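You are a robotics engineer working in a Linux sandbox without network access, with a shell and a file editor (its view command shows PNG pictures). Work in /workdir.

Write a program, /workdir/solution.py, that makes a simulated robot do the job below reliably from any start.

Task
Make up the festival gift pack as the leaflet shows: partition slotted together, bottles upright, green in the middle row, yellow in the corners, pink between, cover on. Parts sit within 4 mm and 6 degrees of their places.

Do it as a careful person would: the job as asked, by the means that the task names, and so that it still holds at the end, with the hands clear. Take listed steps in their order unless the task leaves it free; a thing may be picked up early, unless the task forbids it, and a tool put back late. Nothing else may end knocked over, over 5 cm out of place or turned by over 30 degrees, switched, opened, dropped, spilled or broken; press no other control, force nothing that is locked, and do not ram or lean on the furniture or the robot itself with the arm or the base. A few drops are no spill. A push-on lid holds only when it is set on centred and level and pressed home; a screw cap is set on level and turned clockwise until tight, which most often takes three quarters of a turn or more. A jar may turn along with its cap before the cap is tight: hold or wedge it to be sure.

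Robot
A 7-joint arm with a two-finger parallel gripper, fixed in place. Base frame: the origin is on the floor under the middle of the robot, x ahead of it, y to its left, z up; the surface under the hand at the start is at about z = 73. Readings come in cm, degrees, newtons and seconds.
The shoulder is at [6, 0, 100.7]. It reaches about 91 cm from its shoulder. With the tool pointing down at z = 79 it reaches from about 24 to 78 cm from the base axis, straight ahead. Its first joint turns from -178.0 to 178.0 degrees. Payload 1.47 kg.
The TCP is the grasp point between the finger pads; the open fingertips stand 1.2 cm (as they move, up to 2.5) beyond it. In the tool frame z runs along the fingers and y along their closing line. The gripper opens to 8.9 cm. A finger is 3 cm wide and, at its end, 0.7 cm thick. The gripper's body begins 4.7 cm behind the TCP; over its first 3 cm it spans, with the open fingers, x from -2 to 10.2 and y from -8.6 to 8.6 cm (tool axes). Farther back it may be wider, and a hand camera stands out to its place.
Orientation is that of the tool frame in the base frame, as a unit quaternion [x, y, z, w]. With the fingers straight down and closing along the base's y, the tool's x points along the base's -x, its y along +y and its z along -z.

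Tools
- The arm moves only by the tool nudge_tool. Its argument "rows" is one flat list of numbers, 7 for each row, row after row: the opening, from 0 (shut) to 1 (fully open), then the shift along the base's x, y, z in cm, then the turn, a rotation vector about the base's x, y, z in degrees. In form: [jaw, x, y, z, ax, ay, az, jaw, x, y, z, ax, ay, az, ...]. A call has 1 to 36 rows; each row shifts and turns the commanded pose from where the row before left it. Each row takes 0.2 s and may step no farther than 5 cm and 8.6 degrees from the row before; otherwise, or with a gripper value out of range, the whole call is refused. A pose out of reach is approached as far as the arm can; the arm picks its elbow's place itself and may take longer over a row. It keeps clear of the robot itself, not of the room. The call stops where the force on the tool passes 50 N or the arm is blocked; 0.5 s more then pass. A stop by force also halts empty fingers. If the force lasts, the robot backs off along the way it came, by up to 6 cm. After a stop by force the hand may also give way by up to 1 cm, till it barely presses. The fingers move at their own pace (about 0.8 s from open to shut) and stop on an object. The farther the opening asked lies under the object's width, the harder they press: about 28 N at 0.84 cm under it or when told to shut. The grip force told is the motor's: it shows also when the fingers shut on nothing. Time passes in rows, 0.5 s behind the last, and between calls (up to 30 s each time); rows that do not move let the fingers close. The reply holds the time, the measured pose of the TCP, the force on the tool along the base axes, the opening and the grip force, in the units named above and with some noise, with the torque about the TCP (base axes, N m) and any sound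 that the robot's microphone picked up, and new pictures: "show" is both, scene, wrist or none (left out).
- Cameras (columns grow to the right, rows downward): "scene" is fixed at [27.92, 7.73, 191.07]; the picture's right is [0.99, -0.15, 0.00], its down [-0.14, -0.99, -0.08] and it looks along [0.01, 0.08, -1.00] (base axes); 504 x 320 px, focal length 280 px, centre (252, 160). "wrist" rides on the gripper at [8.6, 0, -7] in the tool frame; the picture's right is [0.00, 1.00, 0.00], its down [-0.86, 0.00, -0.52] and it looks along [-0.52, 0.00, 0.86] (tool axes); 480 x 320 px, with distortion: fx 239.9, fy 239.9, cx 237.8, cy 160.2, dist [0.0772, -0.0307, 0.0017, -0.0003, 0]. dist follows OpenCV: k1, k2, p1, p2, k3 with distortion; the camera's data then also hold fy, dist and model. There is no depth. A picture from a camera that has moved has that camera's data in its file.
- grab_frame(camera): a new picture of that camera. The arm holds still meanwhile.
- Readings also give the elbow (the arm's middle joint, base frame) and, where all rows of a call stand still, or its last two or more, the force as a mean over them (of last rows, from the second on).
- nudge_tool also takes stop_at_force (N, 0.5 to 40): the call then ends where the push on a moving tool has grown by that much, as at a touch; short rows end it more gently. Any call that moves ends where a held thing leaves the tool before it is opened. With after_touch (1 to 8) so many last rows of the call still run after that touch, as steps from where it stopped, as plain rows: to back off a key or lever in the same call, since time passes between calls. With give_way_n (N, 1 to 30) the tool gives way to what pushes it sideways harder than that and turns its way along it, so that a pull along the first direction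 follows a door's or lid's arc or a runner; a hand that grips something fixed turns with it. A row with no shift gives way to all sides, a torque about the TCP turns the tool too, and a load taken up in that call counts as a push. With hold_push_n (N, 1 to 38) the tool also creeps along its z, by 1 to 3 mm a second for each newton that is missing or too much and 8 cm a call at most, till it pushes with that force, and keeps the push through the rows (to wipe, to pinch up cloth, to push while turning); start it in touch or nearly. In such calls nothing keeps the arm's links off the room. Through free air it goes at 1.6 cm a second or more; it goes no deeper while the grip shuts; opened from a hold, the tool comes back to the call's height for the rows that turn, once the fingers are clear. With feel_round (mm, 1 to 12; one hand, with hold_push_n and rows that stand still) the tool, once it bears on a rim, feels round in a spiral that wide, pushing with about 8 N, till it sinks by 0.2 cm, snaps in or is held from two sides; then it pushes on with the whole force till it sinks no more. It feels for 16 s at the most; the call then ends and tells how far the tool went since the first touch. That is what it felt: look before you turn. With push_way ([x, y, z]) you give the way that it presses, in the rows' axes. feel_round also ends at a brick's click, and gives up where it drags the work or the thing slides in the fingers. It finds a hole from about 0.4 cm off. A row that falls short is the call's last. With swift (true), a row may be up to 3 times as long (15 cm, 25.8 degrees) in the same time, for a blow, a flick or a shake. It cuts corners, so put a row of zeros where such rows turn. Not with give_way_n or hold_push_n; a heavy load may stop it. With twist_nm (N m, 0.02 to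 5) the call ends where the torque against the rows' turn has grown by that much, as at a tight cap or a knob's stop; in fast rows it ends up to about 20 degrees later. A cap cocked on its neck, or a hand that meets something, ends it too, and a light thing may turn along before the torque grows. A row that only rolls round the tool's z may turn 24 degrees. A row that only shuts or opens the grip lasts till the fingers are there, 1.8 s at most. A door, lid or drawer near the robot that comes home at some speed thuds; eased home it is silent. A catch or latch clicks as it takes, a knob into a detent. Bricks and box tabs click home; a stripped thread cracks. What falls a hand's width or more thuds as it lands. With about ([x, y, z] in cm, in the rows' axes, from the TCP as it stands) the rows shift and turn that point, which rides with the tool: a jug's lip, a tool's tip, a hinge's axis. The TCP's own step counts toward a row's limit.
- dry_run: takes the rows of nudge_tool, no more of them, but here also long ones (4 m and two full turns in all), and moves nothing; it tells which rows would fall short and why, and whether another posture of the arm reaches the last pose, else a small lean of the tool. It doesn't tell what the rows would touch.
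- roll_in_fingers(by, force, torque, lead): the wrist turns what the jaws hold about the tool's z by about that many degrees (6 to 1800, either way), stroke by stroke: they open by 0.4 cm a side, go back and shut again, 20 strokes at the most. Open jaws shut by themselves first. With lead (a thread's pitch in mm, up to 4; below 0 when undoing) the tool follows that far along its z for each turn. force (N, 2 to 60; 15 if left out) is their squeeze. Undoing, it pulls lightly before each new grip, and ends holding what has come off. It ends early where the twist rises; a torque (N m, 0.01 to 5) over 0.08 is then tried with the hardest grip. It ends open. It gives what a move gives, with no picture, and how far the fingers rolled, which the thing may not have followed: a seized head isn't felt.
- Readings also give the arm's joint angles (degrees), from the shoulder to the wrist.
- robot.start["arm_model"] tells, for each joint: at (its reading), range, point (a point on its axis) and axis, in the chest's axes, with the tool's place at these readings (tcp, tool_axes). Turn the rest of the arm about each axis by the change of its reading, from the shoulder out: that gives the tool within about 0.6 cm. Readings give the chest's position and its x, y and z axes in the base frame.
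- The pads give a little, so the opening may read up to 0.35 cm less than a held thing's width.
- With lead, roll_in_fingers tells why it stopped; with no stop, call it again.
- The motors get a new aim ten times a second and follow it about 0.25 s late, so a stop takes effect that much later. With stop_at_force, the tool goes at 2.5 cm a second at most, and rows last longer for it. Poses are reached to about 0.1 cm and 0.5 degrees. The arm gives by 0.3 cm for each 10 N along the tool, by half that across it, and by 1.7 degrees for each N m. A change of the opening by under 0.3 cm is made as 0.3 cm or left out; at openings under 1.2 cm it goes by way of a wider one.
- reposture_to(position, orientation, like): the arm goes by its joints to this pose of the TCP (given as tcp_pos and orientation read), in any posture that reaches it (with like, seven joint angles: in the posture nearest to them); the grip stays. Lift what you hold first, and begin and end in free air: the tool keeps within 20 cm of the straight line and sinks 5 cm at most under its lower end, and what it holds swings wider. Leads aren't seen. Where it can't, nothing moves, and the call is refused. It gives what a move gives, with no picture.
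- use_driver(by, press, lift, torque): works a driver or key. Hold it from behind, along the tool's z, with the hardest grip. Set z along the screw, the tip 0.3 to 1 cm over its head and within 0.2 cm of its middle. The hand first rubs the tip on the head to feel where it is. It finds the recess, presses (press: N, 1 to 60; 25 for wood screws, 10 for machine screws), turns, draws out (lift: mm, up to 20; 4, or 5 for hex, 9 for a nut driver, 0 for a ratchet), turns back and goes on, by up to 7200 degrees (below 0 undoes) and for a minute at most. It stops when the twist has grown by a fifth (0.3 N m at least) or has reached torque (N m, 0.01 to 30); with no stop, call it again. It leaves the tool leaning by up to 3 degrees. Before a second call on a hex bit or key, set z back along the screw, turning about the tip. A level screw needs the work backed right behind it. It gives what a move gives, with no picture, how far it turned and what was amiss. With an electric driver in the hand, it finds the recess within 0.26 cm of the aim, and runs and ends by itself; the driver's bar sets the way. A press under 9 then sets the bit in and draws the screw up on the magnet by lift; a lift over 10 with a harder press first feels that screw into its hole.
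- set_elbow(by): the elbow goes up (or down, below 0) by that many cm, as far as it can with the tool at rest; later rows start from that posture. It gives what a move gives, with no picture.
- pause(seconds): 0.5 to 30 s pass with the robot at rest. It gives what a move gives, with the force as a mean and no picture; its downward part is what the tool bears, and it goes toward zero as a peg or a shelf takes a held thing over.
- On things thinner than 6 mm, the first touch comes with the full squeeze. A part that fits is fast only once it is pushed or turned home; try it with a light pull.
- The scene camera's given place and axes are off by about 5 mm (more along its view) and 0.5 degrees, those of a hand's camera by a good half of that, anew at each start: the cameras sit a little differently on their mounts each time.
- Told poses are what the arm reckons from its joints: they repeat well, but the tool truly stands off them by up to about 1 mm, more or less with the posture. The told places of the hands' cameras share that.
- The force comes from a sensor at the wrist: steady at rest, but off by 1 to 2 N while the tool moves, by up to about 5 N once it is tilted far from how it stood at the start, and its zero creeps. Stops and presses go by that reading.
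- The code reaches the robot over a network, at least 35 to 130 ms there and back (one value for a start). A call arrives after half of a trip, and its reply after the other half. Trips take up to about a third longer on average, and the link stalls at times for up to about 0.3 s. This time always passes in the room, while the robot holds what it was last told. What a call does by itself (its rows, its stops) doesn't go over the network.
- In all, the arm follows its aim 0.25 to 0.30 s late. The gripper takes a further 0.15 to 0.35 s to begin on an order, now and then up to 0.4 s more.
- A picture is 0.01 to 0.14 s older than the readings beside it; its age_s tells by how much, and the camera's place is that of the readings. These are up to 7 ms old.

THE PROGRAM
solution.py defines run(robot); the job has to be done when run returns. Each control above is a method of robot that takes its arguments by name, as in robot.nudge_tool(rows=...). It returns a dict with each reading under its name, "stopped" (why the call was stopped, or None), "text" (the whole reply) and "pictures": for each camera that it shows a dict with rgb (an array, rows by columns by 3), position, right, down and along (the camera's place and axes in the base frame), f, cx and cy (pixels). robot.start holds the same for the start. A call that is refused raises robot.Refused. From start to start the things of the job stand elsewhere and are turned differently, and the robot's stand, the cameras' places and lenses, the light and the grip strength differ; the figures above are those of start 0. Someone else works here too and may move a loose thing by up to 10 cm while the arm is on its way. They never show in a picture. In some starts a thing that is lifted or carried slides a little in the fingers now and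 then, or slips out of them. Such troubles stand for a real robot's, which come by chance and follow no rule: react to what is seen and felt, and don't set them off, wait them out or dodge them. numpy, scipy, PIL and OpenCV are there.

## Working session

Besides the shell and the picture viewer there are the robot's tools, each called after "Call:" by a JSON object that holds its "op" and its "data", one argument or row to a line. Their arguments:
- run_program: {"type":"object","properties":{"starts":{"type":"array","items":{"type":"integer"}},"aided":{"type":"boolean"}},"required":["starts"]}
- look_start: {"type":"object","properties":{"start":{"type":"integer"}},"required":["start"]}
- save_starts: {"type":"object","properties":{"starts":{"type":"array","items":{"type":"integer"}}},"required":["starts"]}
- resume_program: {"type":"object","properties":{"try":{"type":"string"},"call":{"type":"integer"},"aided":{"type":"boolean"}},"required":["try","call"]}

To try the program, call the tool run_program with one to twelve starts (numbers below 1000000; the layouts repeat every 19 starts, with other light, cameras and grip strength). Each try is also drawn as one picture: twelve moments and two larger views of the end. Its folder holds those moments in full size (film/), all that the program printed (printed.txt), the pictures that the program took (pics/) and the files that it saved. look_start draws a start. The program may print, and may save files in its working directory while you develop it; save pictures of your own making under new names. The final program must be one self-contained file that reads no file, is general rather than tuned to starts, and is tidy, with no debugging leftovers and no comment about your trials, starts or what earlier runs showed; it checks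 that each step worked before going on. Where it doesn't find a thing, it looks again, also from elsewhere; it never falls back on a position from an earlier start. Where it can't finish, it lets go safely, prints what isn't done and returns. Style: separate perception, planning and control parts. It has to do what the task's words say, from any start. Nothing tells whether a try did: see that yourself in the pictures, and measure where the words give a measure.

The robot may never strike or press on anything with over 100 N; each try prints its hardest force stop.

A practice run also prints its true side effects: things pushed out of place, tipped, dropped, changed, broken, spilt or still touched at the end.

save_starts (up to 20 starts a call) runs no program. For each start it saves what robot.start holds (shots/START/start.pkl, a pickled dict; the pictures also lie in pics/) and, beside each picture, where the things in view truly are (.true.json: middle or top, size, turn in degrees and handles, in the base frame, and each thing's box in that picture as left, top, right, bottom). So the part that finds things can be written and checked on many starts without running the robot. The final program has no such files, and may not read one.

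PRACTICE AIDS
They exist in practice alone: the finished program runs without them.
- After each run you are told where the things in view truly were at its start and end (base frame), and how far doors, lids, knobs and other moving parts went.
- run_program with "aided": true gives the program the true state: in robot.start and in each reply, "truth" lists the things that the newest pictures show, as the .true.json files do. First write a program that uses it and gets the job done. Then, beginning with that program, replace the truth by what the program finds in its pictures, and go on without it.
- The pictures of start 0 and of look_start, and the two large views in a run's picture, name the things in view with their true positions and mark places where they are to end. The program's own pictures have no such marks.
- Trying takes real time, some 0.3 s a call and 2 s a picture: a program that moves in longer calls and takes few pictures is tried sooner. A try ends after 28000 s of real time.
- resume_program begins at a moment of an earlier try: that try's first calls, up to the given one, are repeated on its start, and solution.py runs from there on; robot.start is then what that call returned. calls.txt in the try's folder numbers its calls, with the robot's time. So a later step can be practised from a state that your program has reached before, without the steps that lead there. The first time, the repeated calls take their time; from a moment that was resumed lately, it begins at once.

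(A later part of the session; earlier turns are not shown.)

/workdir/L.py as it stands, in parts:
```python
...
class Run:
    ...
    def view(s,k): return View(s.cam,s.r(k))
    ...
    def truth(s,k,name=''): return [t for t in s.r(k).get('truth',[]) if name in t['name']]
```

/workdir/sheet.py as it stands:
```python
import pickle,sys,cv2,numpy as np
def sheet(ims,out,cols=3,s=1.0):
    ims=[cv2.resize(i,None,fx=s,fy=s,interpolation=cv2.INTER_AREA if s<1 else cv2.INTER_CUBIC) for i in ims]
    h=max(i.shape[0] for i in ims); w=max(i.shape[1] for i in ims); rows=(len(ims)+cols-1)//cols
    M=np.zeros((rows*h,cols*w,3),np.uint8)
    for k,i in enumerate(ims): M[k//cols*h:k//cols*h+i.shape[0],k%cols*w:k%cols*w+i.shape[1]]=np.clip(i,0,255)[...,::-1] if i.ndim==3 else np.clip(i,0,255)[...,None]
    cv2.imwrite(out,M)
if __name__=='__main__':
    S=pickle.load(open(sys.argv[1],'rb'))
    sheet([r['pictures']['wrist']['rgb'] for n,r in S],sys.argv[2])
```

```bash
cd /workdir && cat L.py show.py rep.py src/z_dev.py dbg.py && ls runs | tail -20
```

```text
import pickle,re,numpy as np,cv2
import per as P
from per import *
from dbg import overlay
from sheet import sheet
np.set_printoptions(suppress=True,linewidth=200,precision=2)
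class Run:
    def __init__(s,name):
        s.d='/workdir/runs/'+name; s.start,s.calls=pickle.load(open(s.d+'/calls.pkl','rb')); s.log=open(s.d+'/log.txt').read().split('\n')
        s.cam=Camera(s.start); s.pics=[k+1 for k,c in enumerate(s.calls) if 'wrist' in c[2].get('pictures',{})]
        s.cam.balance([s.view(k).raw for k in s.pics[:3]])
        for l in s.log:
            if 'calibrated' in l: s.cam.correction=np.array(re.search(r'\[(.*?)\]',l).group(1).split(),float)
    def r(s,k): return s.calls[k-1][2]
    def view(s,k): return View(s.cam,s.r(k))
    def at(s,word): return [int(l.split()[0][1:]) for l in s.log if l.startswith('#') and (l.split(' ',1)[1]+' ').startswith(word+' ')]
    def truth(s,k,name=''): return [t for t in s.r(k).get('truth',[]) if name in t['name']]
import sys
from L import *
R=Run(sys.argv[1]); ks=[]
for a in sys.argv[2].split(','):
    if '-' in a: x,y=map(int,a.split('-')); ks+=[k for k in R.pics if x<=k<=y]
    else: ks.append(int(a))
ims=[]
for k in ks:
    im=np.ascontiguousarray(np.clip(R.view(k).rgb*320,0,255).astype(np.uint8)); cv2.putText(im,str(k),(4,20),0,.7,(255,0,0),2); ims.append(im)
sheet(ims,'v/a.png',int(sys.argv[3]) if len(sys.argv)>3 else 4,float(sys.argv[4]) if len(sys.argv)>4 else .8)
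"""dev: short report of a batch"""
import sys,glob,os,re,pickle,numpy as np
for d in sorted(glob.glob(f'/workdir/runs/{sys.argv[1]}_*')):
    if not os.path.exists(d+'/log.txt'): continue
    L=open(d+'/log.txt').read().split('\n'); s,c=pickle.load(open(d+'/calls.pkl','rb'))
    ins=[l for l in L if ' inspect ' in l]
    sup=[float(l.split()[3]) for l in ins]
    print('==',os.path.basename(d),len(c),'calls',c[-1][2]['time_s'],'s; inspects',len(ins),'minsup',min(sup or [0]),'presses',sum('press' in l for l in L),'resync',sum('resync' in l for l in L))
    early=[(l.split()[0],re.search(r'\[(.*?)\]',l).group(1).split()[2]) for l in L if ' home ' in l]
    print('   early',[e for e in early if abs(float(e[1]))>.3])
    for l in L:
        if 'MISHAP' in l or 'AGAIN' in l or l.startswith('   ') and 'press' not in l or 'Error' in l: print('  ',l[:190])


# ---- development wrapper ----
import pickle, traceback
np.set_printoptions(suppress=True, linewidth=220, precision=2)
_LOG = []; _CALLS = []
def _fmt(w):
    if isinstance(w, Fit):
        return f"[{w.pose[:3,3]} yaw {yaw_of(w.pose):.1f} tilt {tilt_of(w.pose):.1f} sup {w.support:.2f} n {w.matches} sd {np.round(w.doubt,3)}]"
    if isinstance(w, np.ndarray) and w.shape == (4, 4):
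        return f"<{w[:3,3]} yaw {yaw_of(w):.1f} tilt {tilt_of(w):.1f}>"
    if isinstance(w, (float, np.floating)): return f"{w:.2f}"
    if isinstance(w, (list, tuple)): return '(' + ' '.join(_fmt(x) for x in w) + ')'
    return str(w)
def note(*words):
    _LOG.append(f"#{len(_CALLS)} " + ' '.join(_fmt(w) for w in words))
class _Spy:
    def __init__(s, robot): s._r = robot; s.start = robot.start; s.Refused = robot.Refused
    def __getattr__(s, name):
        f = getattr(s._r, name)
        def g(**k):
            try: r = f(**k)
            except s.Refused as e:
                _LOG.append(f"   REFUSED {name} {e}"); raise
            _CALLS.append((name, k, r))
            extra = [l for l in r['text'].split('\n') if l.split(':')[0] not in ('time_s','tcp_pos','orientation','wrist_force','torque','finger_gap','gripper_force','joint angles','elbow','chest position','chest axes','mean force',"joints allow a turn about the tool's z of")]
            extra=[e for e in extra if 'changed by as much' not in e]
            if extra or r['stopped'] and 'changed by as much' not in r['stopped']: _LOG.append(f"   #{len(_CALLS)} t={r['time_s']} {r['tcp_pos']} gap {r['finger_gap']} stop={(r['stopped'] or '')[:60]} {[e[:150] for e in extra if not e.startswith('stopped in row')]}")
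            return r
        return g
_run = run
def run(robot):
    try: _run(_Spy(robot))
    except Exception: 
        _LOG.append(traceback.format_exc()); print(traceback.format_exc()[-600:])
    open('log.txt', 'w').write('\n'.join(_LOG) + '\n')
    pickle.dump((robot.start, _CALLS), open('calls.pkl', 'wb'))
import cv2,numpy as np
def overlay(P,view,shape,pose,reach=.15,zoom=4,size=None,gain=300):
    t=P.trace(view,shape,pose,reach); e=shape.edges(P.transform(P.inverse(pose),view.eye[:3,3]))
    uv=view.project(P.transform(pose,e.points)); im=np.clip(view.rgb*gain*(0.75+.25*view.clear_pixels()[...,None]),0,255).astype(np.uint8)
    im=cv2.resize(im,None,fx=zoom,fy=zoom,interpolation=cv2.INTER_CUBIC)
    for u in (uv+.5)*zoom: cv2.circle(im,(int(u[0]),int(u[1])),1,(0,0,255),-1)
    er=t.errors(pose) if len(t.pixels) else []
    for u,r in zip((t.pixels+.5)*zoom,er): cv2.circle(im,(int(u[0]),int(u[1])),1,(0,255,255) if abs(r)<.9 else (255,0,0),-1)
    if size:
        c=((view.project(pose[:3,3])+.5)*zoom).astype(int); im=np.pad(im,((size,size),(size,size),(0,0)))[c[1]+size//2:c[1]+size//2+size,c[0]+size//2:c[0]+size//2+size]
    return im
009_start0
010_start0
010_start1
011_start0
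012_start0
013_start0
013_start2
013_start3
013_start4
013_start5
013_start6
014_start0
014_start3
014_start5
015_start1
015_start10
015_start12
015_start2
015_start5
015_start7
```

```bash
cd /workdir && ls runs/015_start1 && grep -n -B6 'AGAIN' runs/015_start1/log.txt | cut -c1-220 | head -80
```

```text
calls.pkl
calls.txt
film
film.png
log.txt
pics
printed.txt
solution.py
68-#122 cap 0 [[52.81 30.83 86.14] yaw -0.0 tilt 0.0 sup 0.86 n 107 sd [0.01 0.01 0.02 0.   0.   0.  ]]
69-#124 gripped 2.88 [0.04 0.04 0.57]
70-#126 base [[30.44 48.59 79.09] yaw 50.0 tilt 0.0 sup 0.91 n 192 sd [0.01 0.01 0.   0.   0.   0.07]]
71-#127 over [-0.01  0.03 -0.06] 9.52
72-#127 base [[30.44 48.65 79.09] yaw 50.1 tilt 0.0 sup 0.73 n 147 sd [0.01 0.01 0.   0.   0.   0.08]]
73-#128 down [-0.03  0.07 -0.12]
74:#129 AGAIN
--
91-#157 cap 6 [[58.72 35.59 86.08] yaw -0.0 tilt 0.0 sup 0.81 n 99 sd [0.01 0.01 0.03 0.   0.   0.  ]]
92-#159 gripped 2.88 [ 0.18 -0.06  0.54]
93-#161 base [[30.44 48.63 79.09] yaw 50.0 tilt 0.0 sup 0.90 n 195 sd [0.01 0.01 0.   0.   0.   0.07]]
94-#162 over [-0.04  0.07 -0.01] 7.66
95-#162 base [[30.45 48.64 79.09] yaw 50.0 tilt 0.0 sup 0.76 n 138 sd [0.01 0.01 0.   0.   0.   0.07]]
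96-#163 down [-0.01  0.1  -0.2 ]
97:#164 AGAIN
98-#166 base [[30.41 48.57 79.09] yaw 50.0 tilt 0.0 sup 0.89 n 192 sd [0.01 0.01 0.   0.   0.   0.06]]
99-#167 over [-0.04 -0.06  0.04] 7.72
100-#167 base [[30.45 48.62 79.09] yaw 49.9 tilt 0.0 sup 0.78 n 140 sd [0.01 0.01 0.   0.   0.   0.08]]
101-#168 down [-0.04 -0.03 -0.21]
102:#169 AGAIN
103-#171 base [[30.43 48.59 79.09] yaw 50.0 tilt 0.0 sup 0.88 n 191 sd [0.01 0.01 0.   0.   0.   0.07]]
104-#172 over [ 0.06 -0.01  0.02] 7.59
105-#172 base [[30.45 48.62 79.09] yaw 49.9 tilt 0.0 sup 0.81 n 145 sd [0.01 0.01 0.   0.   0.   0.08]]
106-#173 down [ 0.04 -0.04 -0.17]
107:#174 AGAIN
--
124-#202 cap 0 [[62.77 18.32 86.05] yaw -0.0 tilt 0.0 sup 0.81 n 107 sd [0.01 0.01 0.02 0.   0.   0.  ]]
125-#204 gripped 2.80 [-0.   -0.08  0.63]
126-#206 base [[30.44 48.59 79.09] yaw 50.0 tilt 0.0 sup 0.88 n 167 sd [0.01 0.01 0.   0.   0.   0.07]]
127-#207 over [ 0.02 -0.07  0.03] 8.30
128-#207 base [[30.45 48.64 79.09] yaw 50.0 tilt 0.0 sup 0.74 n 148 sd [0.01 0.01 0.   0.   0.   0.08]]
129-#208 down [ 0.04 -0.05 -0.23]
130:#209 AGAIN
131-#211 base [[30.43 48.59 79.09] yaw 50.0 tilt 0.0 sup 0.88 n 166 sd [0.01 0.01 0.   0.   0.   0.07]]
132-#212 over [-0.07 -0.03 -0.02] 8.30
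133-#212 base [[30.45 48.65 79.09] yaw 50.0 tilt 0.0 sup 0.76 n 145 sd [0.01 0.01 0.   0.   0.   0.07]]
134-#213 down [-0.    0.   -0.23]
135:#214 AGAIN
136-#216 base [[30.45 48.59 79.09] yaw 50.0 tilt 0.0 sup 0.87 n 165 sd [0.01 0.01 0.   0.   0.   0.07]]
137-#217 over [-0.02 -0.01 -0.04] 8.17
138-#217 base [[30.42 48.65 79.09] yaw 50.0 tilt 0.0 sup 0.72 n 141 sd [0.01 0.01 0.   0.   0.   0.09]]
139-#218 down [-0.02 -0.03 -0.23]
140:#219 AGAIN
141-#221 base [[30.43 48.58 79.09] yaw 50.0 tilt 0.0 sup 0.88 n 170 sd [0.01 0.01 0.   0.   0.   0.07]]
142-#222 over [ 0.02 -0.04 -0.03] 8.41
143-#222 base [[30.45 48.62 79.09] yaw 50.0 tilt 0.0 sup 0.77 n 153 sd [0.01 0.01 0.   0.   0.   0.07]]
144-#223 down [-0.05  0.09 -0.24]
145:#224 AGAIN
146-#226 base [[30.43 48.59 79.09] yaw 50.0 tilt 0.0 sup 0.77 n 159 sd [0.01 0.01 0.   0.   0.   0.08]]
147-#227 over [ 0.02 -0.09 -0.02] 8.25
148-#227 base [[30.44 48.65 79.09] yaw 49.9 tilt 0.0 sup 0.71 n 137 sd [0.01 0.01 0.   0.   0.   0.08]]
149-#228 down [ 0.01 -0.04 -0.23]
150:#229 AGAIN
151-#231 base [[30.42 48.6  79.09] yaw 50.0 tilt 0.0 sup 0.86 n 165 sd [0.01 0.01 0.   0.   0.   0.07]]
152-#232 over [ 0.05 -0.02  0.  ] 8.33
153-#232 base [[30.45 48.63 79.09] yaw 50.0 tilt 0.0 sup 0.76 n 150 sd [0.01 0.01 0.   0.   0.   0.08]]
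154-#233 down [ 0.03 -0.03 -0.25]
155:#234 AGAIN
--
180-#285 cap 12 [[70.62 22.78 86.13] yaw -0.0 tilt 0.0 sup 0.81 n 103 sd [0.01 0.01 0.03 0.   0.   0.  ]]
181-#287 gripped 2.80 [0.4  0.02 0.59]
182-#289 base [[30.44 48.6  79.09] yaw 49.9 tilt 0.0 sup 0.84 n 122 sd [0.01 0.01 0.   0.   0.   0.08]]
183-#290 over [-0.03 -0.04 -0.05] 16.33
184-#290 base [[30.49 48.61 79.09] yaw 49.9 tilt 0.0 sup 0.85 n 108 sd [0.01 0.01 0.   0.   0.   0.09]]
185-#291 down [ 0.03  0.07 -0.11]
186:#292 AGAIN
--
203-#320 cap 6 [[57.8  24.58 86.17] yaw -0.0 tilt 0.0 sup 0.74 n 97 sd [0.01 0.01 0.02 0.   0.   0.  ]]
204-#322 gripped 2.80 [ 0.21 -0.01  0.54]
205-#324 base [[30.44 48.6  79.09] yaw 50.0 tilt 0.0 sup 0.90 n 114 sd [0.01 0.01 0.   0.   0.   0.07]]
206-#325 over [-0.    0.02 -0.01] 6.57
207-#325 base [[30.43 48.63 79.09] yaw 49.9 tilt 0.0 sup 0.81 n 89 sd [0.01 0.02 0.   0.   0.   0.12]]
208-#326 down [ 0.07  0.03 -0.14]
209:#327 AGAIN
210-#329 base [[30.41 48.6  79.09] yaw 50.0 tilt 0.0 sup 0.88 n 113 sd [0.01 0.01 0.   0.   0.   0.08]]
211-#330 over [-0.06 -0.04 -0.02] 6.58
212-#330 base [[30.43 48.64 79.09] yaw 49.9 tilt 0.0 sup 0.83 n 90 sd [0.01 0.02 0.   0.   0.   0.1 ]]
213-#331 down [-0.01  0.02 -0.12]
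214:#332 AGAIN
215-#334 base [[30.42 48.61 79.09] yaw 50.0 tilt 0.0 sup 0.88 n 113 sd [0.01 0.01 0.   0.   0.   0.07]]
```

```bash
cd /workdir && cat > t30.py <<'E'
from L import *
import sys
R=Run(sys.argv[1])
for k in range(int(sys.argv[2]),int(sys.argv[3])+1):
    n,a,r=R.calls[k-1]
    rows=np.array(a.get('rows',[])).reshape(-1,7)
    print(k,n,len(rows),rows[:,1:4].sum(0) if len(rows) else '',{x:y for x,y in a.items() if x not in('rows','position','orientation','like')},r['time_s'],r['tcp_pos'],'F',r['wrist_force'],r.get('mean force'),'T',r['torque'],'gap',r['finger_gap'],r['gripper_force'],(r['stopped'] or '')[:100])
E
python t30.py 015_start1 124 135; python t30.py 015_start1 206 214; python t30.py 015_start12 336 343; grep -n -B3 AGAIN runs/015_start12/log.txt | cut -c1-150| head -40
```

```text
124 nudge_tool 6 [0. 0. 0.] {} 327.7 [52.76, 30.84, 86.71] F [0.3, -0.1, 0.3] [0.17, -0.05, 0.18] T [-0.01, 0.02, 0.01] gap 2.88 26.8 
125 nudge_tool 14 [ 0.    0.   14.35] {} 331.2 [52.75, 30.85, 101.01] F [0.1, 0.1, -1.9] None T [-0.02, 0.01, 0.0] gap 2.88 27.1 
126 nudge_tool 16 [-21.39  19.56   0.02] {'show': 'wrist'} 335.0 [31.41, 50.41, 101.01] F [0.2, 0.1, -1.7] [0.13, 0.05, -1.87] T [-0.02, 0.02, 0.0] gap 2.88 26.9 
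127 nudge_tool 7 [ 0.71  0.19 -6.6 ] {'show': 'wrist'} 337.1 [32.12, 50.61, 94.4] F [-0.1, 0.1, -1.6] [-0.07, 0.23, -1.83] T [-0.02, -0.01, 0.0] gap 2.88 26.7 
128 nudge_tool 29 [ 0.   0.  -8.1] {'stop_at_force': 3.5} 343.7 [32.1, 50.65, 86.74] F [0.2, 0.1, 0.0] None T [0.0, 0.02, 0.0] gap 2.88 27.0 stopped in row 29: the force on the tool changed by as much as was asked; the commanded pose now lie
129 nudge_tool 4 [ 0.03 -0.07 -0.58] {'stop_at_force': 8.0} 345.2 [32.2, 50.63, 86.71] F [-0.9, -0.8, 7.1] None T [-0.03, 0.21, 0.03] gap 2.8 26.9 
130 nudge_tool 8 [ 0.   0.  14.9] {} 347.4 [32.18, 50.53, 101.04] F [-0.2, 0.1, -2.0] None T [-0.02, -0.03, -0.01] gap 2.88 27.2 
131 nudge_tool 3 [-0.74 -0.12  0.  ] {'show': 'wrist'} 348.7 [31.38, 50.4, 101.0] F [0.2, 0.1, -1.8] [0.1, 0.09, -1.81] T [-0.02, 0.04, 0.0] gap 2.88 27.0 
132 nudge_tool 7 [ 0.72  0.12 -6.6 ] {'show': 'wrist'} 350.8 [32.1, 50.54, 94.38] F [0.0, 0.2, -1.7] [0.13, 0.26, -1.74] T [-0.03, 0.0, 0.0] gap 2.88 26.8 
133 nudge_tool 29 [ 0.   0.  -8.1] {'stop_at_force': 3.5} 357.4 [32.16, 50.53, 86.69] F [0.1, 0.0, 0.2] None T [-0.02, 0.03, 0.01] gap 2.88 26.3 stopped in row 29: the force on the tool changed by as much as was asked; the commanded pose now lie
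134 nudge_tool 4 [-0.05  0.05 -0.53] {'stop_at_force': 8.0} 359.2 [32.15, 50.57, 86.7] F [0.3, 0.6, 0.0] None T [0.04, -0.04, 0.0] gap 2.88 27.4 stopped in row 4: the force on the tool changed by as much as was asked; the commanded pose now lies
135 nudge_tool 4 [0. 0. 0.] {} 361.1 [32.14, 50.55, 86.68] F [0.0, 0.3, -0.1] [0.02, 0.26, -0.13] T [-0.04, -0.01, 0.0] gap 3.81 0.0 
206 nudge_tool 23 [-28.36  33.18   0.08] {'show': 'wrist'} 555.8 [31.32, 50.44, 101.13] F [0.3, -0.1, -1.9] [0.36, 0.0, -1.87] T [0.01, 0.05, 0.0] gap 2.8 27.2 
207 nudge_tool 9 [-3.18  3.53 -6.6 ] {'show': 'wrist'} 558.3 [28.1, 53.95, 94.55] F [0.2, -0.1, -1.9] [0.37, -0.06, -2.03] T [0.01, 0.03, 0.0] gap 2.8 27.5 
208 nudge_tool 29 [ 0.   0.  -8.1] {'stop_at_force': 3.5} 565.4 [28.12, 53.97, 86.69] F [0.5, 0.1, 0.2] None T [-0.01, 0.08, 0.01] gap 2.8 27.2 stopped in row 29: the force on the tool changed by as much as was asked; the commanded pose now lie
209 nudge_tool 4 [-0.04  0.05 -0.47] {'stop_at_force': 8.0} 566.9 [28.15, 54.02, 86.7] F [0.3, -1.9, 6.0] None T [-0.13, 0.14, 0.02] gap 2.8 26.3 
210 nudge_tool 8 [ 0.   0.  14.9] {} 569.1 [28.04, 53.96, 101.14] F [0.3, -0.1, -2.3] None T [0.03, 0.04, 0.0] gap 2.8 26.7 
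211 nudge_tool 5 [ 3.17 -3.48  0.  ] {'show': 'wrist'} 570.8 [31.22, 50.51, 101.07] F [0.4, 0.1, -2.0] [0.43, -0.1, -1.99] T [-0.01, 0.07, 0.0] gap 2.8 26.7 
212 nudge_tool 9 [-3.18  3.48 -6.6 ] {'show': 'wrist'} 573.3 [28.0, 54.0, 94.5] F [0.1, -0.3, -1.9] [0.27, -0.06, -2.18] T [0.04, 0.02, 0.0] gap 2.8 27.1 
213 nudge_tool 29 [ 0.   0.  -8.1] {'stop_at_force': 3.5} 580.1 [28.07, 54.03, 86.69] F [0.2, -0.2, -0.3] None T [0.02, 0.06, 0.0] gap 2.8 27.0 stopped in row 29: the force on the tool changed by as much as was asked; the commanded pose now lie
214 nudge_tool 4 [ 0.   -0.   -0.47] {'stop_at_force': 8.0} 581.5 [28.1, 54.07, 86.69] F [-0.3, -2.3, 6.2] None T [-0.11, 0.17, 0.02] gap 2.8 27.0 
336 nudge_tool 19 [ -3.39 -17.12  14.2 ] {} 900.2 [17.12, 56.48, 100.19] F [-0.5, -0.7, -2.0] None T [0.11, -0.05, 0.0] gap 3.52 27.7 
337 nudge_tool 16 [ 19.22 -10.94  -0.04] {'show': 'wrist'} 904.0 [36.42, 45.6, 100.22] F [-0.5, -0.7, -1.8] [-0.57, -0.63, -1.93] T [0.1, -0.06, -0.05] gap 3.52 27.9 
338 nudge_tool 4 [-0.31  0.69 -0.18] {'show': 'wrist'} 905.6 [36.03, 46.31, 100.03] F [-0.4, -0.5, -1.6] [-0.5, -0.51, -1.68] T [0.07, -0.06, -0.04] gap 3.52 27.9 
339 nudge_tool 35 [  0.    0.  -10.3] {'stop_at_force': 3.5} 913.1 [36.12, 46.33, 90.29] F [-0.4, -0.5, -0.2] None T [0.18, -0.15, -0.04] gap 3.52 28.0 stopped in row 34: the force on the tool changed by as much as was asked; the commanded pose now lie
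340 nudge_tool 5 [-0.01 -0.02 -0.72] {'stop_at_force': 8.0} 914.8 [36.14, 46.33, 90.29] F [-0.2, -0.6, 0.3] None T [0.12, -0.09, -0.01] gap 3.52 27.8 stopped in row 5: the force on the tool changed by as much as was asked; the commanded pose now lies
341 nudge_tool 4 [0. 0. 0.] {} 915.9 [36.21, 46.55, 90.5] F [-1.1, -0.5, -0.6] [-0.29, 0.85, 1.81] T [0.08, -0.13, -0.08] gap 4.77 1.8 stopped in row 1: the force on the tool passed its limit at 50 N (the readings are from after the st
342 nudge_tool 5 [0.   0.   7.64] {} 917.6 [36.21, 46.52, 98.16] F [-1.0, -0.6, -0.3] None T [0.1, -0.12, -0.07] gap 6.02 0.1 
343 reposture_to 0  {} 920.2 [30.04, 45.65, 100.93] F [-0.7, -0.6, -0.5] None T [0.12, -0.1, -0.02] gap 6.02 0.2 
91-#158 over [-0.04 -0.06  0.02] 11.02
92-#158 base [[35.53 47.24 79.14] yaw 16.6 tilt 0.0 sup 0.90 n 161 sd [0.01 0.01 0.   0.   0.   0.06]]
93-#159 down [-0.04 -0.05 -0.19]
94:#160 AGAIN
--
96-#163 over [-0.   -0.03 -0.07] 11.02
97-#163 base [[35.52 47.25 79.14] yaw 16.7 tilt 0.0 sup 0.92 n 163 sd [0.01 0.01 0.   0.   0.   0.06]]
98-#164 down [ 0.04  0.02 -0.19]
99:#165 AGAIN
--
101-#168 over [-0.09 -0.06 -0.01] 10.91
102-#168 base [[35.51 47.25 79.14] yaw 16.7 tilt 0.0 sup 0.90 n 159 sd [0.01 0.01 0.   0.   0.   0.06]]
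103-#169 down [-0.02 -0.04 -0.2 ]
104:#170 AGAIN
--
106-#173 over [-0.09 -0.01 -0.01] 11.12
107-#173 base [[35.51 47.27 79.14] yaw 16.7 tilt 0.0 sup 0.87 n 158 sd [0.01 0.01 0.   0.   0.   0.05]]
108-#174 down [-0.02 -0.02 -0.22]
109:#175 AGAIN
--
130-#208 over [-0.05  0.07 -0.03] 5.58
131-#208 base [[35.58 47.24 79.14] yaw 16.7 tilt 0.0 sup 0.97 n 171 sd [0.01 0.01 0.   0.   0.   0.05]]
132-#209 down [-0.01  0.01 -0.13]
133:#210 AGAIN
--
135-#213 over [-0.06  0.02  0.  ] 5.57
136-#213 base [[35.57 47.24 79.14] yaw 16.7 tilt 0.0 sup 0.97 n 170 sd [0.01 0.01 0.   0.   0.   0.05]]
137-#214 down [-0.04  0.01 -0.11]
138:#215 AGAIN
--
140-#218 over [ 0.02  0.02 -0.07] 5.50
141-#218 base [[35.58 47.24 79.14] yaw 16.7 tilt 0.0 sup 0.97 n 170 sd [0.01 0.01 0.   0.   0.   0.05]]
142-#219 down [-0.01  0.07 -0.1 ]
143:#220 AGAIN
--
181-#283 over [-0.02  0.08  0.02] 4.89
182-#283 base [[35.54 47.23 79.14] yaw 16.7 tilt 0.0 sup 0.89 n 141 sd [0.01 0.01 0.   0.   0.   0.06]]
183-#284 down [ 0.06  0.06 -0.12]
184:#285 AGAIN
--
```

```bash
cd /workdir && grep -n -A14 'cover hover' runs/015_start12/log.txt | cut -c1-250; for r in 015_start1 015_start7 014_start0 014_start3; do grep -A7 'cover hover' runs/$r/log.txt | cut -c1-150 | grep -v base; done; python - <<'E'
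from L import *
R=Run('015_start12')
print(R.r(341)['text'])
for k in (335,336,338,339,340,341,342):
    for t in R.truth(k,'cover')+R.truth(k,'box')+R.truth(k,'base'): print(k,t)
E
```

```text
216:#333 cover hover 24 [[21.11 74.54 82.94] yaw -49.8 tilt 0.0 sup 1.00 n 137 sd [0.01 0.01 0.02 0.   0.   0.03]]
217-#335 gripped 3.52 [-0.28  0.05  3.28]
218-#337 in hand 0.97 [-0.01  0.01 -0.02] 0.26
219-#337 base [[35.47 47.21 79.14] yaw 16.7 tilt 0.0 sup 0.92 n 348 sd [0.01 0.01 0.   0.   0.   0.04]]
220-#338 over [-0.08 -0.   -0.04] 15.33
221-#338 base [[35.44 47.18 79.14] yaw 16.8 tilt 0.0 sup 0.87 n 308 sd [0.01 0.01 0.   0.   0.   0.05]]
222-#339 down [0.01 0.02 0.02]
223-#340 home True [0.03 0.02 0.02]
224-   #341 t=915.9 [36.21, 46.55, 90.5] gap 4.77 stop=stopped in row 1: the force on the tool passed its limit at  ['stops so far: 1, the hardest at 50 N']
225-#341 MISHAP the arm was stopped: stopped in row 1: the force on the tool passed its limit at 50 N (the readings are from after the stop); the commanded pose is now the measured one
226-   #342 t=917.6 [36.21, 46.52, 98.16] gap 6.02 stop= ['stops so far: 1, the hardest at 50 N']
227-   #343 t=920.2 [30.04, 45.65, 100.93] gap 6.02 stop= ['stops so far: 1, the hardest at 50 N']
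228-   #344 t=921.9 [30.14, 45.65, 100.95] gap 8.9 stop= ['stops so far: 1, the hardest at 50 N']
229-   #345 t=923.8 [32.58, 36.44, 100.93] gap 8.9 stop= ['stops so far: 1, the hardest at 50 N']
230-#345 inspect cover 1.00 [0.06 0.11 0.03] 2.03
#442 cover hover 30 [[13.74 79.06 82.78] yaw -43.5 tilt 0.0 sup 1.00 n 114 sd [0.01 0.01 0.03 0.   0.   0.04]]
#444 gripped 3.47 [-0.46 -0.06  3.35]
#446 in hand 0.98 [-0.05 -0.01  0.  ] 0.51
#447 over [ 0.09 -0.08  0.04] 21.52
#448 down [ 0.08 -0.02 -0.04]
#449 home True [ 0.05 -0.03 -0.05]
#289 cover hover 6 [[27.99 64.97 82.92] yaw -62.9 tilt 0.0 sup 1.00 n 115 sd [0.01 0.01 0.01 0.   0.   0.04]]
#291 gripped 3.56 [-0.06  0.03  2.87]
#293 in hand 0.94 [-0.01  0.01  0.01] 0.35
#294 over [-0.05  0.03 -0.01] 19.43
#295 down [ 0.01 -0.01  0.03]
#296 home True [0.02 0.01 0.03]
#290 cover hover 0 [[16.25 65.4  82.84] yaw -37.8 tilt 0.0 sup 1.00 n 145 sd [0.01 0.01 0.02 0.   0.   0.03]]
#292 gripped 3.60 [ 0.03 -0.02  2.78]
#294 in hand 0.93 [-0.04  0.05  0.05] 0.48
#295 over [ 0.04 -0.03 -0.  ]
#296 down [ 0.05 -0.04  0.05]
#297 home True [ 0.06 -0.01  0.05]
#328 cover hover 36 [[14.74 80.21 82.96] yaw -38.8 tilt 0.0 sup 1.00 n 121 sd [0.01 0.01 0.02 0.   0.   0.04]]
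#330 gripped 3.49 [-0.64  0.01  3.4 ]
#332 in hand 1.00 [-0.03  0.01  0.02] 0.21
#333 over [ 0.05 -0.03 -0.04]
#334 down [0.04 0.02 0.01]
#335 home True [0.06 0.06 0.02]
time_s: 915.9
tcp_pos: [36.21, 46.55, 90.5]
orientation: [0.452, 0.866, 0.104, -0.186]
wrist_force: [-1.1, -0.5, -0.6]
mean force: [-0.29, 0.85, 1.81]
torque: [0.08, -0.13, -0.08]
finger_gap: 4.77
gripper_force: 1.8
joint angles: [64.8, 16.4, -16.9, 110.7, 36.6, 52.7, -98.5]
elbow: [12.89, 11.2, 127.4]
joints allow a turn about the tool's z of: [280.0, -80.0]
chest position: [-0.02, -0.01, 100.69]
chest axes: [[1.0, 0.0, 0.0], [0.0, 1.0, 0.0], [0.0, 0.0, 1.0]]
stops so far: 1, the hardest at 50 N
stopped in row 1: the force on the tool passed its limit at 50 N (the readings are from after the stop); the commanded pose is now the measured one
335 {'name': 'gift pack cover', 'centre': [21.2, 74.6, 79.5], 'size': [22.9, 17.6, 11.5], 'yaw': -50.0, 'tilt': 0, 'foot_top_z': [73.8, 85.3]}
335 {'name': 'gift pack base', 'centre': [35.6, 47.2, 76.0], 'size': [23.1, 17.8, 6.0], 'yaw': -163.0, 'tilt': 0, 'foot_top_z': [73.0, 79.0]}
336 {'name': 'gift pack cover', 'centre': [17.8, 57.4, 93.7], 'size': [22.9, 17.6, 11.5], 'yaw': -50.0, 'tilt': 0, 'foot_top_z': [87.9, 99.4]}
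336 {'name': 'gift pack base', 'centre': [35.6, 47.2, 76.0], 'size': [23.1, 17.8, 6.0], 'yaw': -163.0, 'tilt': 0, 'foot_top_z': [73.0, 79.0]}
338 {'name': 'gift pack cover', 'centre': [35.6, 47.2, 93.5], 'size': [22.9, 17.6, 11.5], 'yaw': 17.0, 'tilt': 0, 'foot_top_z': [87.8, 99.3]}
338 {'name': 'gift pack base', 'centre': [35.6, 47.2, 76.0], 'size': [23.1, 17.8, 6.0], 'yaw': -163.0, 'tilt': 0, 'foot_top_z': [73.0, 79.0]}
339 {'name': 'gift pack cover', 'centre': [35.6, 47.1, 83.8], 'size': [22.9, 17.6, 11.5], 'yaw': 17.0, 'tilt': 0, 'foot_top_z': [78.0, 89.5]}
339 {'name': 'gift pack base', 'centre': [35.6, 47.2, 76.0], 'size': [23.1, 17.8, 6.0], 'yaw': -163.0, 'tilt': 0, 'foot_top_z': [73.0, 79.0]}
340 {'name': 'gift pack cover', 'centre': [35.7, 47.1, 83.7], 'size': [22.9, 17.6, 11.5], 'yaw': 17.0, 'tilt': 0, 'foot_top_z': [78.0, 89.5]}
340 {'name': 'gift pack base', 'centre': [35.6, 47.2, 76.0], 'size': [23.1, 17.8, 6.0], 'yaw': -163.0, 'tilt': 0, 'foot_top_z': [73.0, 79.0]}
341 {'name': 'gift pack cover', 'centre': [35.6, 47.3, 83.7], 'size': [22.9, 17.6, 11.5], 'yaw': 15.0, 'tilt': 0, 'foot_top_z': [78.0, 89.5]}
341 {'name': 'gift pack base', 'centre': [35.6, 47.3, 76.0], 'size': [23.1, 17.8, 6.0], 'yaw': -166.0, 'tilt': 0, 'foot_top_z': [73.0, 79.0]}
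342 {'name': 'gift pack cover', 'centre': [35.6, 47.3, 83.7], 'size': [22.9, 17.6, 11.5], 'yaw': 15.0, 'tilt': 0, 'foot_top_z': [78.0, 89.5]}
342 {'name': 'gift pack base', 'centre': [35.6, 47.3, 76.0], 'size': [23.1, 17.8, 6.0], 'yaw': -166.0, 'tilt': 0, 'foot_top_z': [73.0, 79.0]}
```

```bash
cd /workdir && python - <<'E'
from L import *
R=Run('015_start12')
print(R.r(340)['text'].split('\n')[-1])
ims=[]
for k in (333,337,338):
    im=np.clip(R.view(k).rgb*320,0,255).astype(np.uint8)
    ims.append(cv2.resize(im[80:320,120:360],None,fx=2.2,fy=2.2,interpolation=cv2.INTER_CUBIC))
sheet(ims,'v/a.png',3,1)
E
```

```text
stopped in row 5: the force on the tool changed by as much as was asked; the commanded pose now lies on the row's line, as far along as the tool got
```

View /workdir/v/a.png

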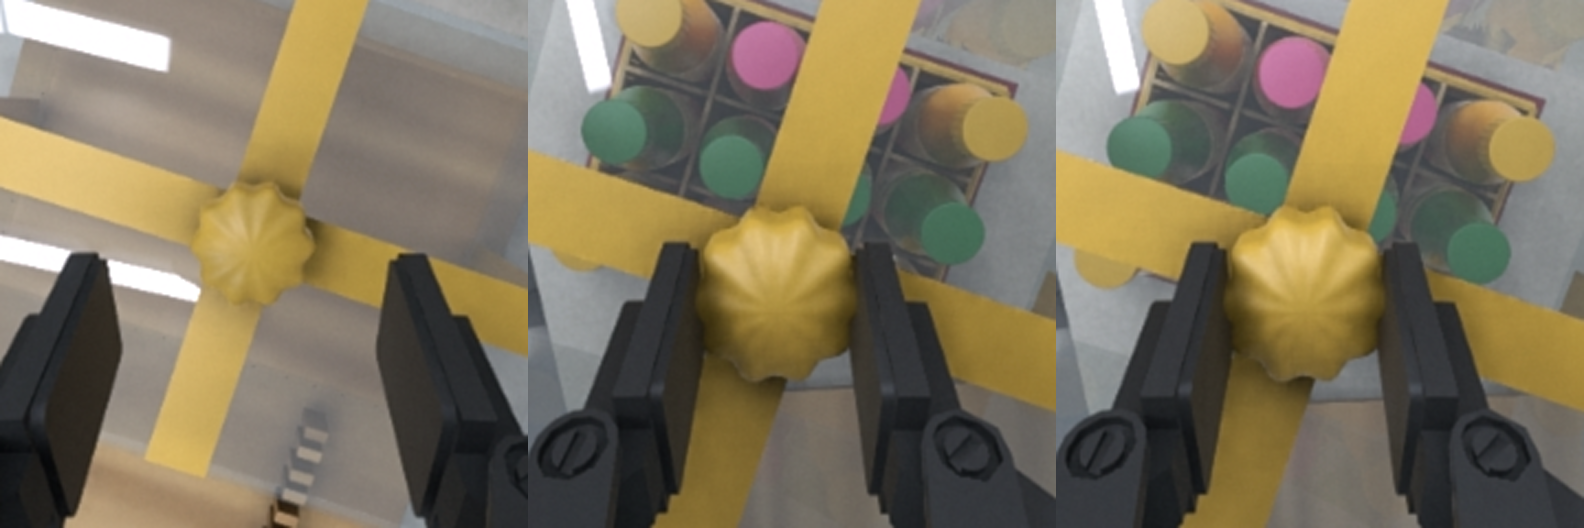

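```bash
cd /workdir && cat moves.py; cat > t31.py <<'E'
from L import *
import glob,os
for d in sorted(glob.glob('runs/01[345]_*')):
    R=Run(os.path.basename(d)); held=False; n=0; ev=[]
    for k,(nm,a,r) in enumerate(R.calls,1):
        rows=np.array(a.get('rows',[])).reshape(-1,7)
        shut=len(rows) and rows[-1,0]==0
        if shut and not held and r['finger_gap']>.1: held=True; g=r['finger_gap']; k0=k; n+=1; t0=r['time_s']; z0=r['tcp_pos'][2]
        elif held and (len(rows) and not shut): held=False
        elif held and r['finger_gap']<g/2:
            held=False; ev.append((n,k0,k,g,round(r['time_s']-t0,1),round(r['tcp_pos'][2]-z0,1),(r['stopped'] or '')[:90],[l for l in r['text'].split('\n') if 'thud' in l or 'sound' in l or 'heard' in l]))
    print(d,'grips',n)
    for e in ev: print('    ',e)
E
python t31.py
```

```text
"""dev: reports things that moved without being held, and in-hand drift, from the truth"""
import sys,glob,os
from L import *
def main(name):
    R=Run(name); print('==',name,len(R.calls),'calls',R.r(len(R.calls))['time_s'])
    known=[(t['name'],np.array(t['centre'])) for t in R.start.get('truth',[])]; hold=None
    for k in R.pics:
        r=R.r(k); T=tool_pose(r); gripping=r['gripper_force']>10
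        tr=r.get('truth',[])
        if gripping and tr:
            want='strip' if r['finger_gap']<1 else 'bottle' if r['finger_gap']<3.2 else 'cover'
            c=[t for t in tr if want in t['name']]
            if c:
                t=min(c,key=lambda t:np.linalg.norm(np.array(t['centre'])-T[:3,3])); p=transform(inverse(T),t['centre'])
                if hold is None: hold=(p,k) if np.hypot(*p[:2])<4 else None
                elif np.linalg.norm(p-hold[0])>.22: print(f"  #{k} in-hand {t['name'][:12]} moved {p-hold[0]} tilt {t['tilt']} gap {r['finger_gap']} (since #{hold[1]})"); hold=(p,k)
        else: hold=None
        for t in tr:
            if 'base' in t['name'] or 'cover' in t['name'] and not gripping:
                for i,(n,c) in enumerate(known):
                    if n==t['name']:
                        if np.linalg.norm(c-t['centre'])>.3: print(f"  #{k} {n} moved {c} -> {t['centre']} yaw {t['yaw']}")
                        known[i]=(n,np.array(t['centre']))
    for l in R.log:
        if 'touched' in l or 'again' in l or l.startswith('   ') and 'press' not in l or 'Error' in l: print(l[:200])
    print('  presses',[l.split()[0] for l in R.log if 'press' in l],'cap sup<.7',[l[:60] for l in R.log if ' cap ' in l and float(l.split('sup ')[1][:4])<.7])
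for d in sorted(glob.glob(f'/workdir/runs/{sys.argv[1]}_*')): main(os.path.basename(d))
runs/013_start0 grips 12
runs/013_start2 grips 16
runs/013_start3 grips 12
runs/013_start4 grips 18
runs/013_start5 grips 12
     (8, 141, 142, 2.79, 1.7, 8.1, 'stopped in row 6: the held thing left the tool; the commanded pose is now the measured one', [])
runs/013_start6 grips 12
runs/014_start0 grips 18
runs/014_start3 grips 20
     (15, 251, 252, 2.88, 1.7, 6.4, 'stopped in row 6: the held thing left the tool; the commanded pose is now the measured one', [])
     (16, 268, 269, 2.88, 1.8, 6.9, 'stopped in row 6: the held thing left the tool; the commanded pose is now the measured one', [])
runs/014_start5 grips 16
     (12, 233, 234, 2.88, 2.1, 9.1, 'stopped in row 8: the held thing left the tool; the commanded pose is now the measured one', [])
runs/015_start1 grips 20
runs/015_start10 grips 6
     (4, 72, 73, 0.29, 1.5, 6.3, 'stopped in row 6: the held thing left the tool; the commanded pose is now the measured one', [])
     (5, 87, 88, 0.29, 3.6, 14.3, 'stopped in row 14: the held thing left the tool; the commanded pose is now the measured on', ['heard: thud'])
runs/015_start12 grips 18
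runs/015_start2 grips 16
runs/015_start5 grips 6
     (4, 77, 78, 0.29, 2.0, 7.2, 'stopped in row 7: the held thing left the tool; the commanded pose is now the measured one', [])
     (5, 92, 93, 0.29, 1.7, 6.9, 'stopped in row 6: the held thing left the tool; the commanded pose is now the measured one', [])
runs/015_start7 grips 18
```

```bash
cd /workdir && python t30.py 015_start5 74 79;python t30.py 015_start5 90 94; python t30.py 015_start10 70 74;python t30.py 015_start10 85 89; grep -E 'strip hover|gripped' runs/015_start5/log.txt runs/015_start10/log.txt | cut -c1-170; python - <<'E'
from L import *
for n,ks in (('015_start5',(75,77,78,79,80,90,92,93,94,95)),('015_start10',(70,72,73,74,85,87,88,89,90))):
    R=Run(n)
    for k in ks: print(n,k,[(t['centre'],t['yaw'],t['tilt']) for t in R.truth(k,'short') if t['centre'][2]!=76.8 or 1])
E
```

```text
74 nudge_tool 4 [-1.98 -0.83 -3.  ] {'show': 'wrist'} 183.1 [13.59, 54.63, 90.74] F [0.0, 0.1, 0.1] [0.02, 0.27, 0.19] T [-0.03, -0.02, 0.01] gap 8.89 0.1 
75 nudge_tool 8 [-2.76  2.62 -6.86] {'show': 'wrist'} 185.3 [10.83, 57.19, 83.9] F [-0.4, 0.2, 0.1] [-0.04, 0.1, 0.14] T [-0.03, -0.06, 0.0] gap 0.97 0.1 
76 nudge_tool 9 [-0.03 -0.03 -3.2 ] {'stop_at_force': 5.0} 187.8 [10.85, 57.25, 80.64] F [-0.1, 0.1, 0.1] None T [-0.02, -0.02, 0.0] gap 0.97 0.0 
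77 nudge_tool 6 [0. 0. 0.] {} 190.0 [10.84, 57.23, 80.64] F [-0.2, -0.3, 0.5] [-0.1, 0.0, 0.33] T [-0.04, 0.06, 0.02] gap 0.29 25.3 
78 nudge_tool 12 [ 0.   0.  14.2] {} 192.0 [10.83, 57.16, 87.89] F [0.0, 0.2, 0.3] None T [-0.04, -0.01, 0.0] gap 0.0 22.6 stopped in row 7: the held thing left the tool; the commanded pose is now the measured one
79 nudge_tool 6 [ 0.    0.   10.21] {} 193.8 [10.75, 57.13, 98.11] F [-0.4, 0.1, 0.2] None T [-0.02, -0.07, -0.01] gap 0.0 23.1 
90 nudge_tool 8 [-2.65  2.51 -6.86] {'show': 'wrist'} 214.6 [12.44, 58.82, 83.87] F [-0.5, 0.2, 0.1] [-0.03, 0.11, 0.19] T [-0.03, -0.08, 0.0] gap 0.97 0.0 
91 nudge_tool 9 [-0.01 -0.01 -3.2 ] {'stop_at_force': 5.0} 217.0 [12.48, 58.84, 80.55] F [0.0, 0.2, 0.2] None T [-0.04, -0.02, 0.0] gap 0.97 0.1 
92 nudge_tool 6 [0. 0. 0.] {} 219.4 [12.48, 58.84, 80.57] F [-0.2, 0.2, 0.5] [-0.16, 0.16, 0.35] T [-0.05, -0.02, 0.0] gap 0.29 24.7 
93 nudge_tool 12 [ 0.   0.  14.2] {} 221.1 [12.4, 58.86, 87.46] F [0.1, -0.1, 0.5] None T [0.01, 0.0, -0.01] gap 0.0 23.1 stopped in row 6: the held thing left the tool; the commanded pose is now the measured one
94 nudge_tool 6 [ 0.    0.   10.64] {} 223.1 [12.39, 58.82, 98.13] F [-0.2, 0.0, 0.1] None T [-0.01, -0.03, 0.0] gap 0.0 22.4 
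70 nudge_tool 8 [-2.47  2.17 -6.86] {'show': 'wrist'} 180.4 [3.25, 50.91, 83.92] F [0.1, -0.4, -0.2] [0.05, -0.32, -0.3] T [0.07, 0.01, 0.0] gap 0.96 0.1 
71 nudge_tool 9 [ 0.01  0.01 -3.2 ] {'stop_at_force': 5.0} 182.8 [3.19, 50.91, 80.69] F [0.1, -0.2, -0.2] None T [0.05, 0.01, 0.0] gap 0.96 0.1 
72 nudge_tool 6 [0. 0. 0.] {} 185.0 [3.19, 50.91, 80.7] F [0.1, -0.3, -0.2] [0.11, -0.28, -0.21] T [0.04, 0.0, 0.01] gap 0.29 21.1 
73 nudge_tool 14 [ 0.31 -5.73 14.2 ] {} 186.5 [3.21, 50.84, 86.99] F [0.2, -0.4, 0.1] None T [0.05, 0.01, 0.0] gap 0.0 19.7 stopped in row 6: the held thing left the tool; the commanded pose is now the measured one
74 nudge_tool 7 [ 0.    0.   11.18] {} 188.6 [3.27, 50.83, 98.15] F [0.2, -0.4, -0.6] None T [0.07, 0.04, 0.02] gap 0.0 19.6 
85 nudge_tool 8 [-2.58  2.22 -6.86] {'show': 'wrist'} 209.3 [3.38, 50.94, 83.9] F [0.0, -0.3, -0.1] [0.04, -0.28, -0.24] T [0.05, 0.0, 0.01] gap 0.96 0.1 
86 nudge_tool 9 [ 0.02  0.02 -3.2 ] {'stop_at_force': 5.0} 211.7 [3.32, 50.9, 80.64] F [0.0, -0.2, -0.2] None T [0.04, -0.01, 0.01] gap 0.96 0.2 
87 nudge_tool 6 [0. 0. 0.] {} 214.0 [3.32, 50.89, 80.65] F [0.0, -0.4, -0.1] [-0.01, -0.3, -0.08] T [0.04, 0.02, 0.01] gap 0.29 21.2 
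88 nudge_tool 14 [ 0.3  -5.72 14.2 ] {} 217.6 [3.64, 45.15, 94.93] F [0.0, -0.2, -0.2] None T [0.02, -0.01, -0.01] gap 0.0 19.4 stopped in row 14: the held thing left the tool; the commanded pose is now the measured one
89 nudge_tool 4 [0.   0.   3.24] {} 219.0 [3.62, 45.14, 98.14] F [0.0, -0.3, -0.4] None T [0.06, -0.01, 0.0] gap 0.0 19.2 
runs/015_start5/log.txt:#19 strip hover 0 [[14.08 60.4  79.9 ] yaw -44.5 tilt 0.0 sup 0.80 n 59 sd [0. 0. 0. 0. 0. 0.]]
runs/015_start5/log.txt:#21 gripped 0.29 [-0.05 -0.01  0.72]
runs/015_start5/log.txt:#39 strip hover 0 [[15.7  62.05 79.9 ] yaw -44.5 tilt 0.0 sup 0.77 n 58 sd [0. 0. 0. 0. 0. 0.]]
runs/015_start5/log.txt:#41 gripped 0.29 [-0.02  0.01  1.36]
runs/015_start5/log.txt:#56 strip hover 0 [[ 9.15 55.55 79.9 ] yaw -44.5 tilt 0.0 sup 0.84 n 62 sd [0. 0. 0. 0. 0. 0.]]
runs/015_start5/log.txt:#58 gripped 0.29 [ 0.06 -0.03  0.73]
runs/015_start5/log.txt:#75 strip hover 0 [[10.8  57.18 79.9 ] yaw -44.5 tilt 0.0 sup 0.84 n 62 sd [0. 0. 0. 0. 0. 0.]]
runs/015_start5/log.txt:#77 gripped 0.29 [-0.01 -0.07  0.74]
runs/015_start5/log.txt:#90 strip hover 0 [[12.44 58.84 79.9 ] yaw -44.5 tilt 0.0 sup 0.80 n 59 sd [0. 0. 0. 0. 0. 0.]]
runs/015_start5/log.txt:#92 gripped 0.29 [ 0.03 -0.03  0.67]
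runs/015_start5/log.txt:#105 strip hover 0 [[12.43 58.91 79.9 ] yaw -44.6 tilt 0.0 sup 0.84 n 62 sd [0. 0. 0. 0. 0. 0.]]
runs/015_start5/log.txt:#107 gripped 0.29 [-0.01  0.    0.7 ]
runs/015_start10/log.txt:#19 strip hover 0 [[ 6.38 54.21 79.97] yaw -41.9 tilt 0.0 sup 0.87 n 64 sd [0. 0. 0. 0. 0. 0.]]
runs/015_start10/log.txt:#21 gripped 0.29 [0.01 0.03 0.66]
runs/015_start10/log.txt:#36 strip hover 0 [[ 7.9  55.96 79.97] yaw -41.9 tilt 0.0 sup 0.76 n 67 sd [0.   0.01 0.   0.   0.   0.  ]]
runs/015_start10/log.txt:#38 gripped 0.29 [0.04 0.06 1.34]
runs/015_start10/log.txt:#53 strip hover 0 [[ 1.74 49.14 79.97] yaw -41.9 tilt 0.0 sup 0.87 n 64 sd [0. 0. 0. 0. 0. 0.]]
runs/015_start10/log.txt:#55 gripped 0.29 [-0.03 -0.02  0.7 ]
runs/015_start10/log.txt:#70 strip hover 0 [[ 3.24 50.87 79.97] yaw -41.9 tilt 0.0 sup 0.87 n 64 sd [0. 0. 0. 0. 0. 0.]]
runs/015_start10/log.txt:#72 gripped 0.29 [-0.07  0.01  0.73]
runs/015_start10/log.txt:#85 strip hover 0 [[ 3.36 50.87 79.97] yaw -41.9 tilt 0.0 sup 0.87 n 64 sd [0. 0. 0. 0. 0. 0.]]
runs/015_start10/log.txt:#87 gripped 0.29 [-0.04  0.01  0.68]
runs/015_start10/log.txt:#100 strip hover 0 [[ 4.77 52.56 79.97] yaw -41.9 tilt 0.0 sup 0.88 n 68 sd [0. 0. 0. 0. 0. 0.]]
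runs/015_start10/log.txt:#102 gripped 0.29 [-0.05 -0.02  0.67]
015_start5 75 [([43.2, 45.7, 76.8], -53.0, 0), ([10.9, 57.1, 76.8], -44.0, 0), ([12.5, 58.7, 76.8], -44.0, 0)]
015_start5 77 [([43.2, 45.7, 76.8], -53.0, 0), ([10.9, 57.1, 76.8], -44.0, 0), ([12.5, 58.7, 76.8], -44.0, 0)]
015_start5 78 [([43.2, 45.7, 76.8], -53.0, 0), ([6.7, 52.9, 74.4], -44.0, 115), ([12.5, 58.8, 76.8], -44.0, 0)]
015_start5 79 [([43.2, 45.7, 76.8], -53.0, 0), ([6.7, 53.0, 74.4], -44.0, 115), ([12.5, 58.8, 76.8], -44.0, 0)]
015_start5 80 [([43.2, 45.7, 76.8], -53.0, 0), ([6.7, 53.0, 74.4], -44.0, 115), ([12.5, 58.8, 76.8], -44.0, 0)]
015_start5 90 [([43.2, 45.7, 76.8], -53.0, 0), ([6.7, 53.0, 74.4], -44.0, 115), ([12.5, 58.8, 76.8], -44.0, 0)]
015_start5 92 [([43.2, 45.7, 76.8], -53.0, 0), ([6.7, 53.0, 74.4], -44.0, 115), ([12.5, 58.8, 76.8], -45.0, 0)]
015_start5 93 [([43.2, 45.7, 76.8], -53.0, 0), ([6.7, 53.0, 74.4], -44.0, 114), ([12.5, 58.8, 76.8], -45.0, 1)]
015_start5 94 [([43.2, 45.7, 76.8], -53.0, 0), ([6.7, 53.0, 74.4], -44.0, 114), ([12.5, 58.8, 76.8], -45.0, 0)]
015_start5 95 [([43.2, 45.7, 76.8], -53.0, 0), ([6.7, 53.0, 74.4], -44.0, 114), ([12.5, 58.8, 76.8], -45.0, 0)]
015_start10 70 [([32.1, 34.4, 76.8], -142.0, 0), ([3.3, 50.8, 76.8], -42.0, 0), ([4.8, 52.5, 76.8], -42.0, 0)]
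015_start10 72 [([32.1, 34.4, 76.8], -142.0, 0), ([3.3, 50.8, 76.8], -42.0, 0), ([4.8, 52.5, 76.8], -42.0, 0)]
015_start10 73 [([32.1, 34.4, 76.8], -142.0, 0), ([3.4, 50.8, 76.8], -42.0, 1), ([4.8, 52.5, 76.8], -42.0, 0)]
015_start10 74 [([32.1, 34.4, 76.8], -142.0, 0), ([3.4, 50.8, 76.8], -42.0, 1), ([4.8, 52.5, 76.8], -42.0, 0)]
015_start10 85 [([32.1, 34.4, 76.8], -142.0, 0), ([3.4, 50.8, 76.8], -42.0, 1), ([4.8, 52.5, 76.8], -42.0, 0)]
015_start10 87 [([32.1, 34.4, 76.8], -142.0, 0), ([3.4, 50.8, 76.8], -42.0, 0), ([4.8, 52.5, 76.8], -42.0, 0)]
015_start10 88 [([32.1, 34.4, 76.8], -142.0, 0), ([4.2, 45.4, 75.2], -51.0, 52), ([4.8, 52.5, 76.8], -42.0, 0)]
015_start10 89 [([32.1, 34.4, 76.8], -142.0, 0), ([2.3, 43.7, 73.6], -64.0, 83), ([4.8, 52.5, 76.8], -42.0, 0)]
015_start10 90 [([32.1, 34.4, 76.8], -142.0, 0), ([2.3, 43.7, 73.6], -64.0, 83), ([4.8, 52.5, 76.8], -42.0, 0)]
```

```bash
cd /workdir && python - <<'E'
from L import *
ims=[]
for n,ks in (('015_start5',(81,82,83,84,85,86,87,88,89)),('015_start10',(90,91,92,93,94,95,96,97,98,99))):
    R=Run(n); print([k for k in R.pics if k>=ks[0]][:30])
    for k in [k for k in R.pics if k>=ks[0]][2:5]+R.pics[-6:-3]:
        im=np.ascontiguousarray(np.clip(R.view(k).rgb*320,0,255).astype(np.uint8)); cv2.putText(im,str(k),(4,20),0,.7,(255,0,0),2); ims.append(im)
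sheet(ims,'v/a.png',3,1)
E
```

```text
[81, 82, 85, 86, 88, 89, 90, 96, 97, 100, 101, 103, 104, 105, 109, 110, 116, 117, 120, 121, 122, 123, 124, 125, 126, 127, 128]
[91, 92, 95, 96, 98, 99, 100, 104, 105, 111, 112, 115, 116, 117, 118, 119, 120, 121, 122]
```

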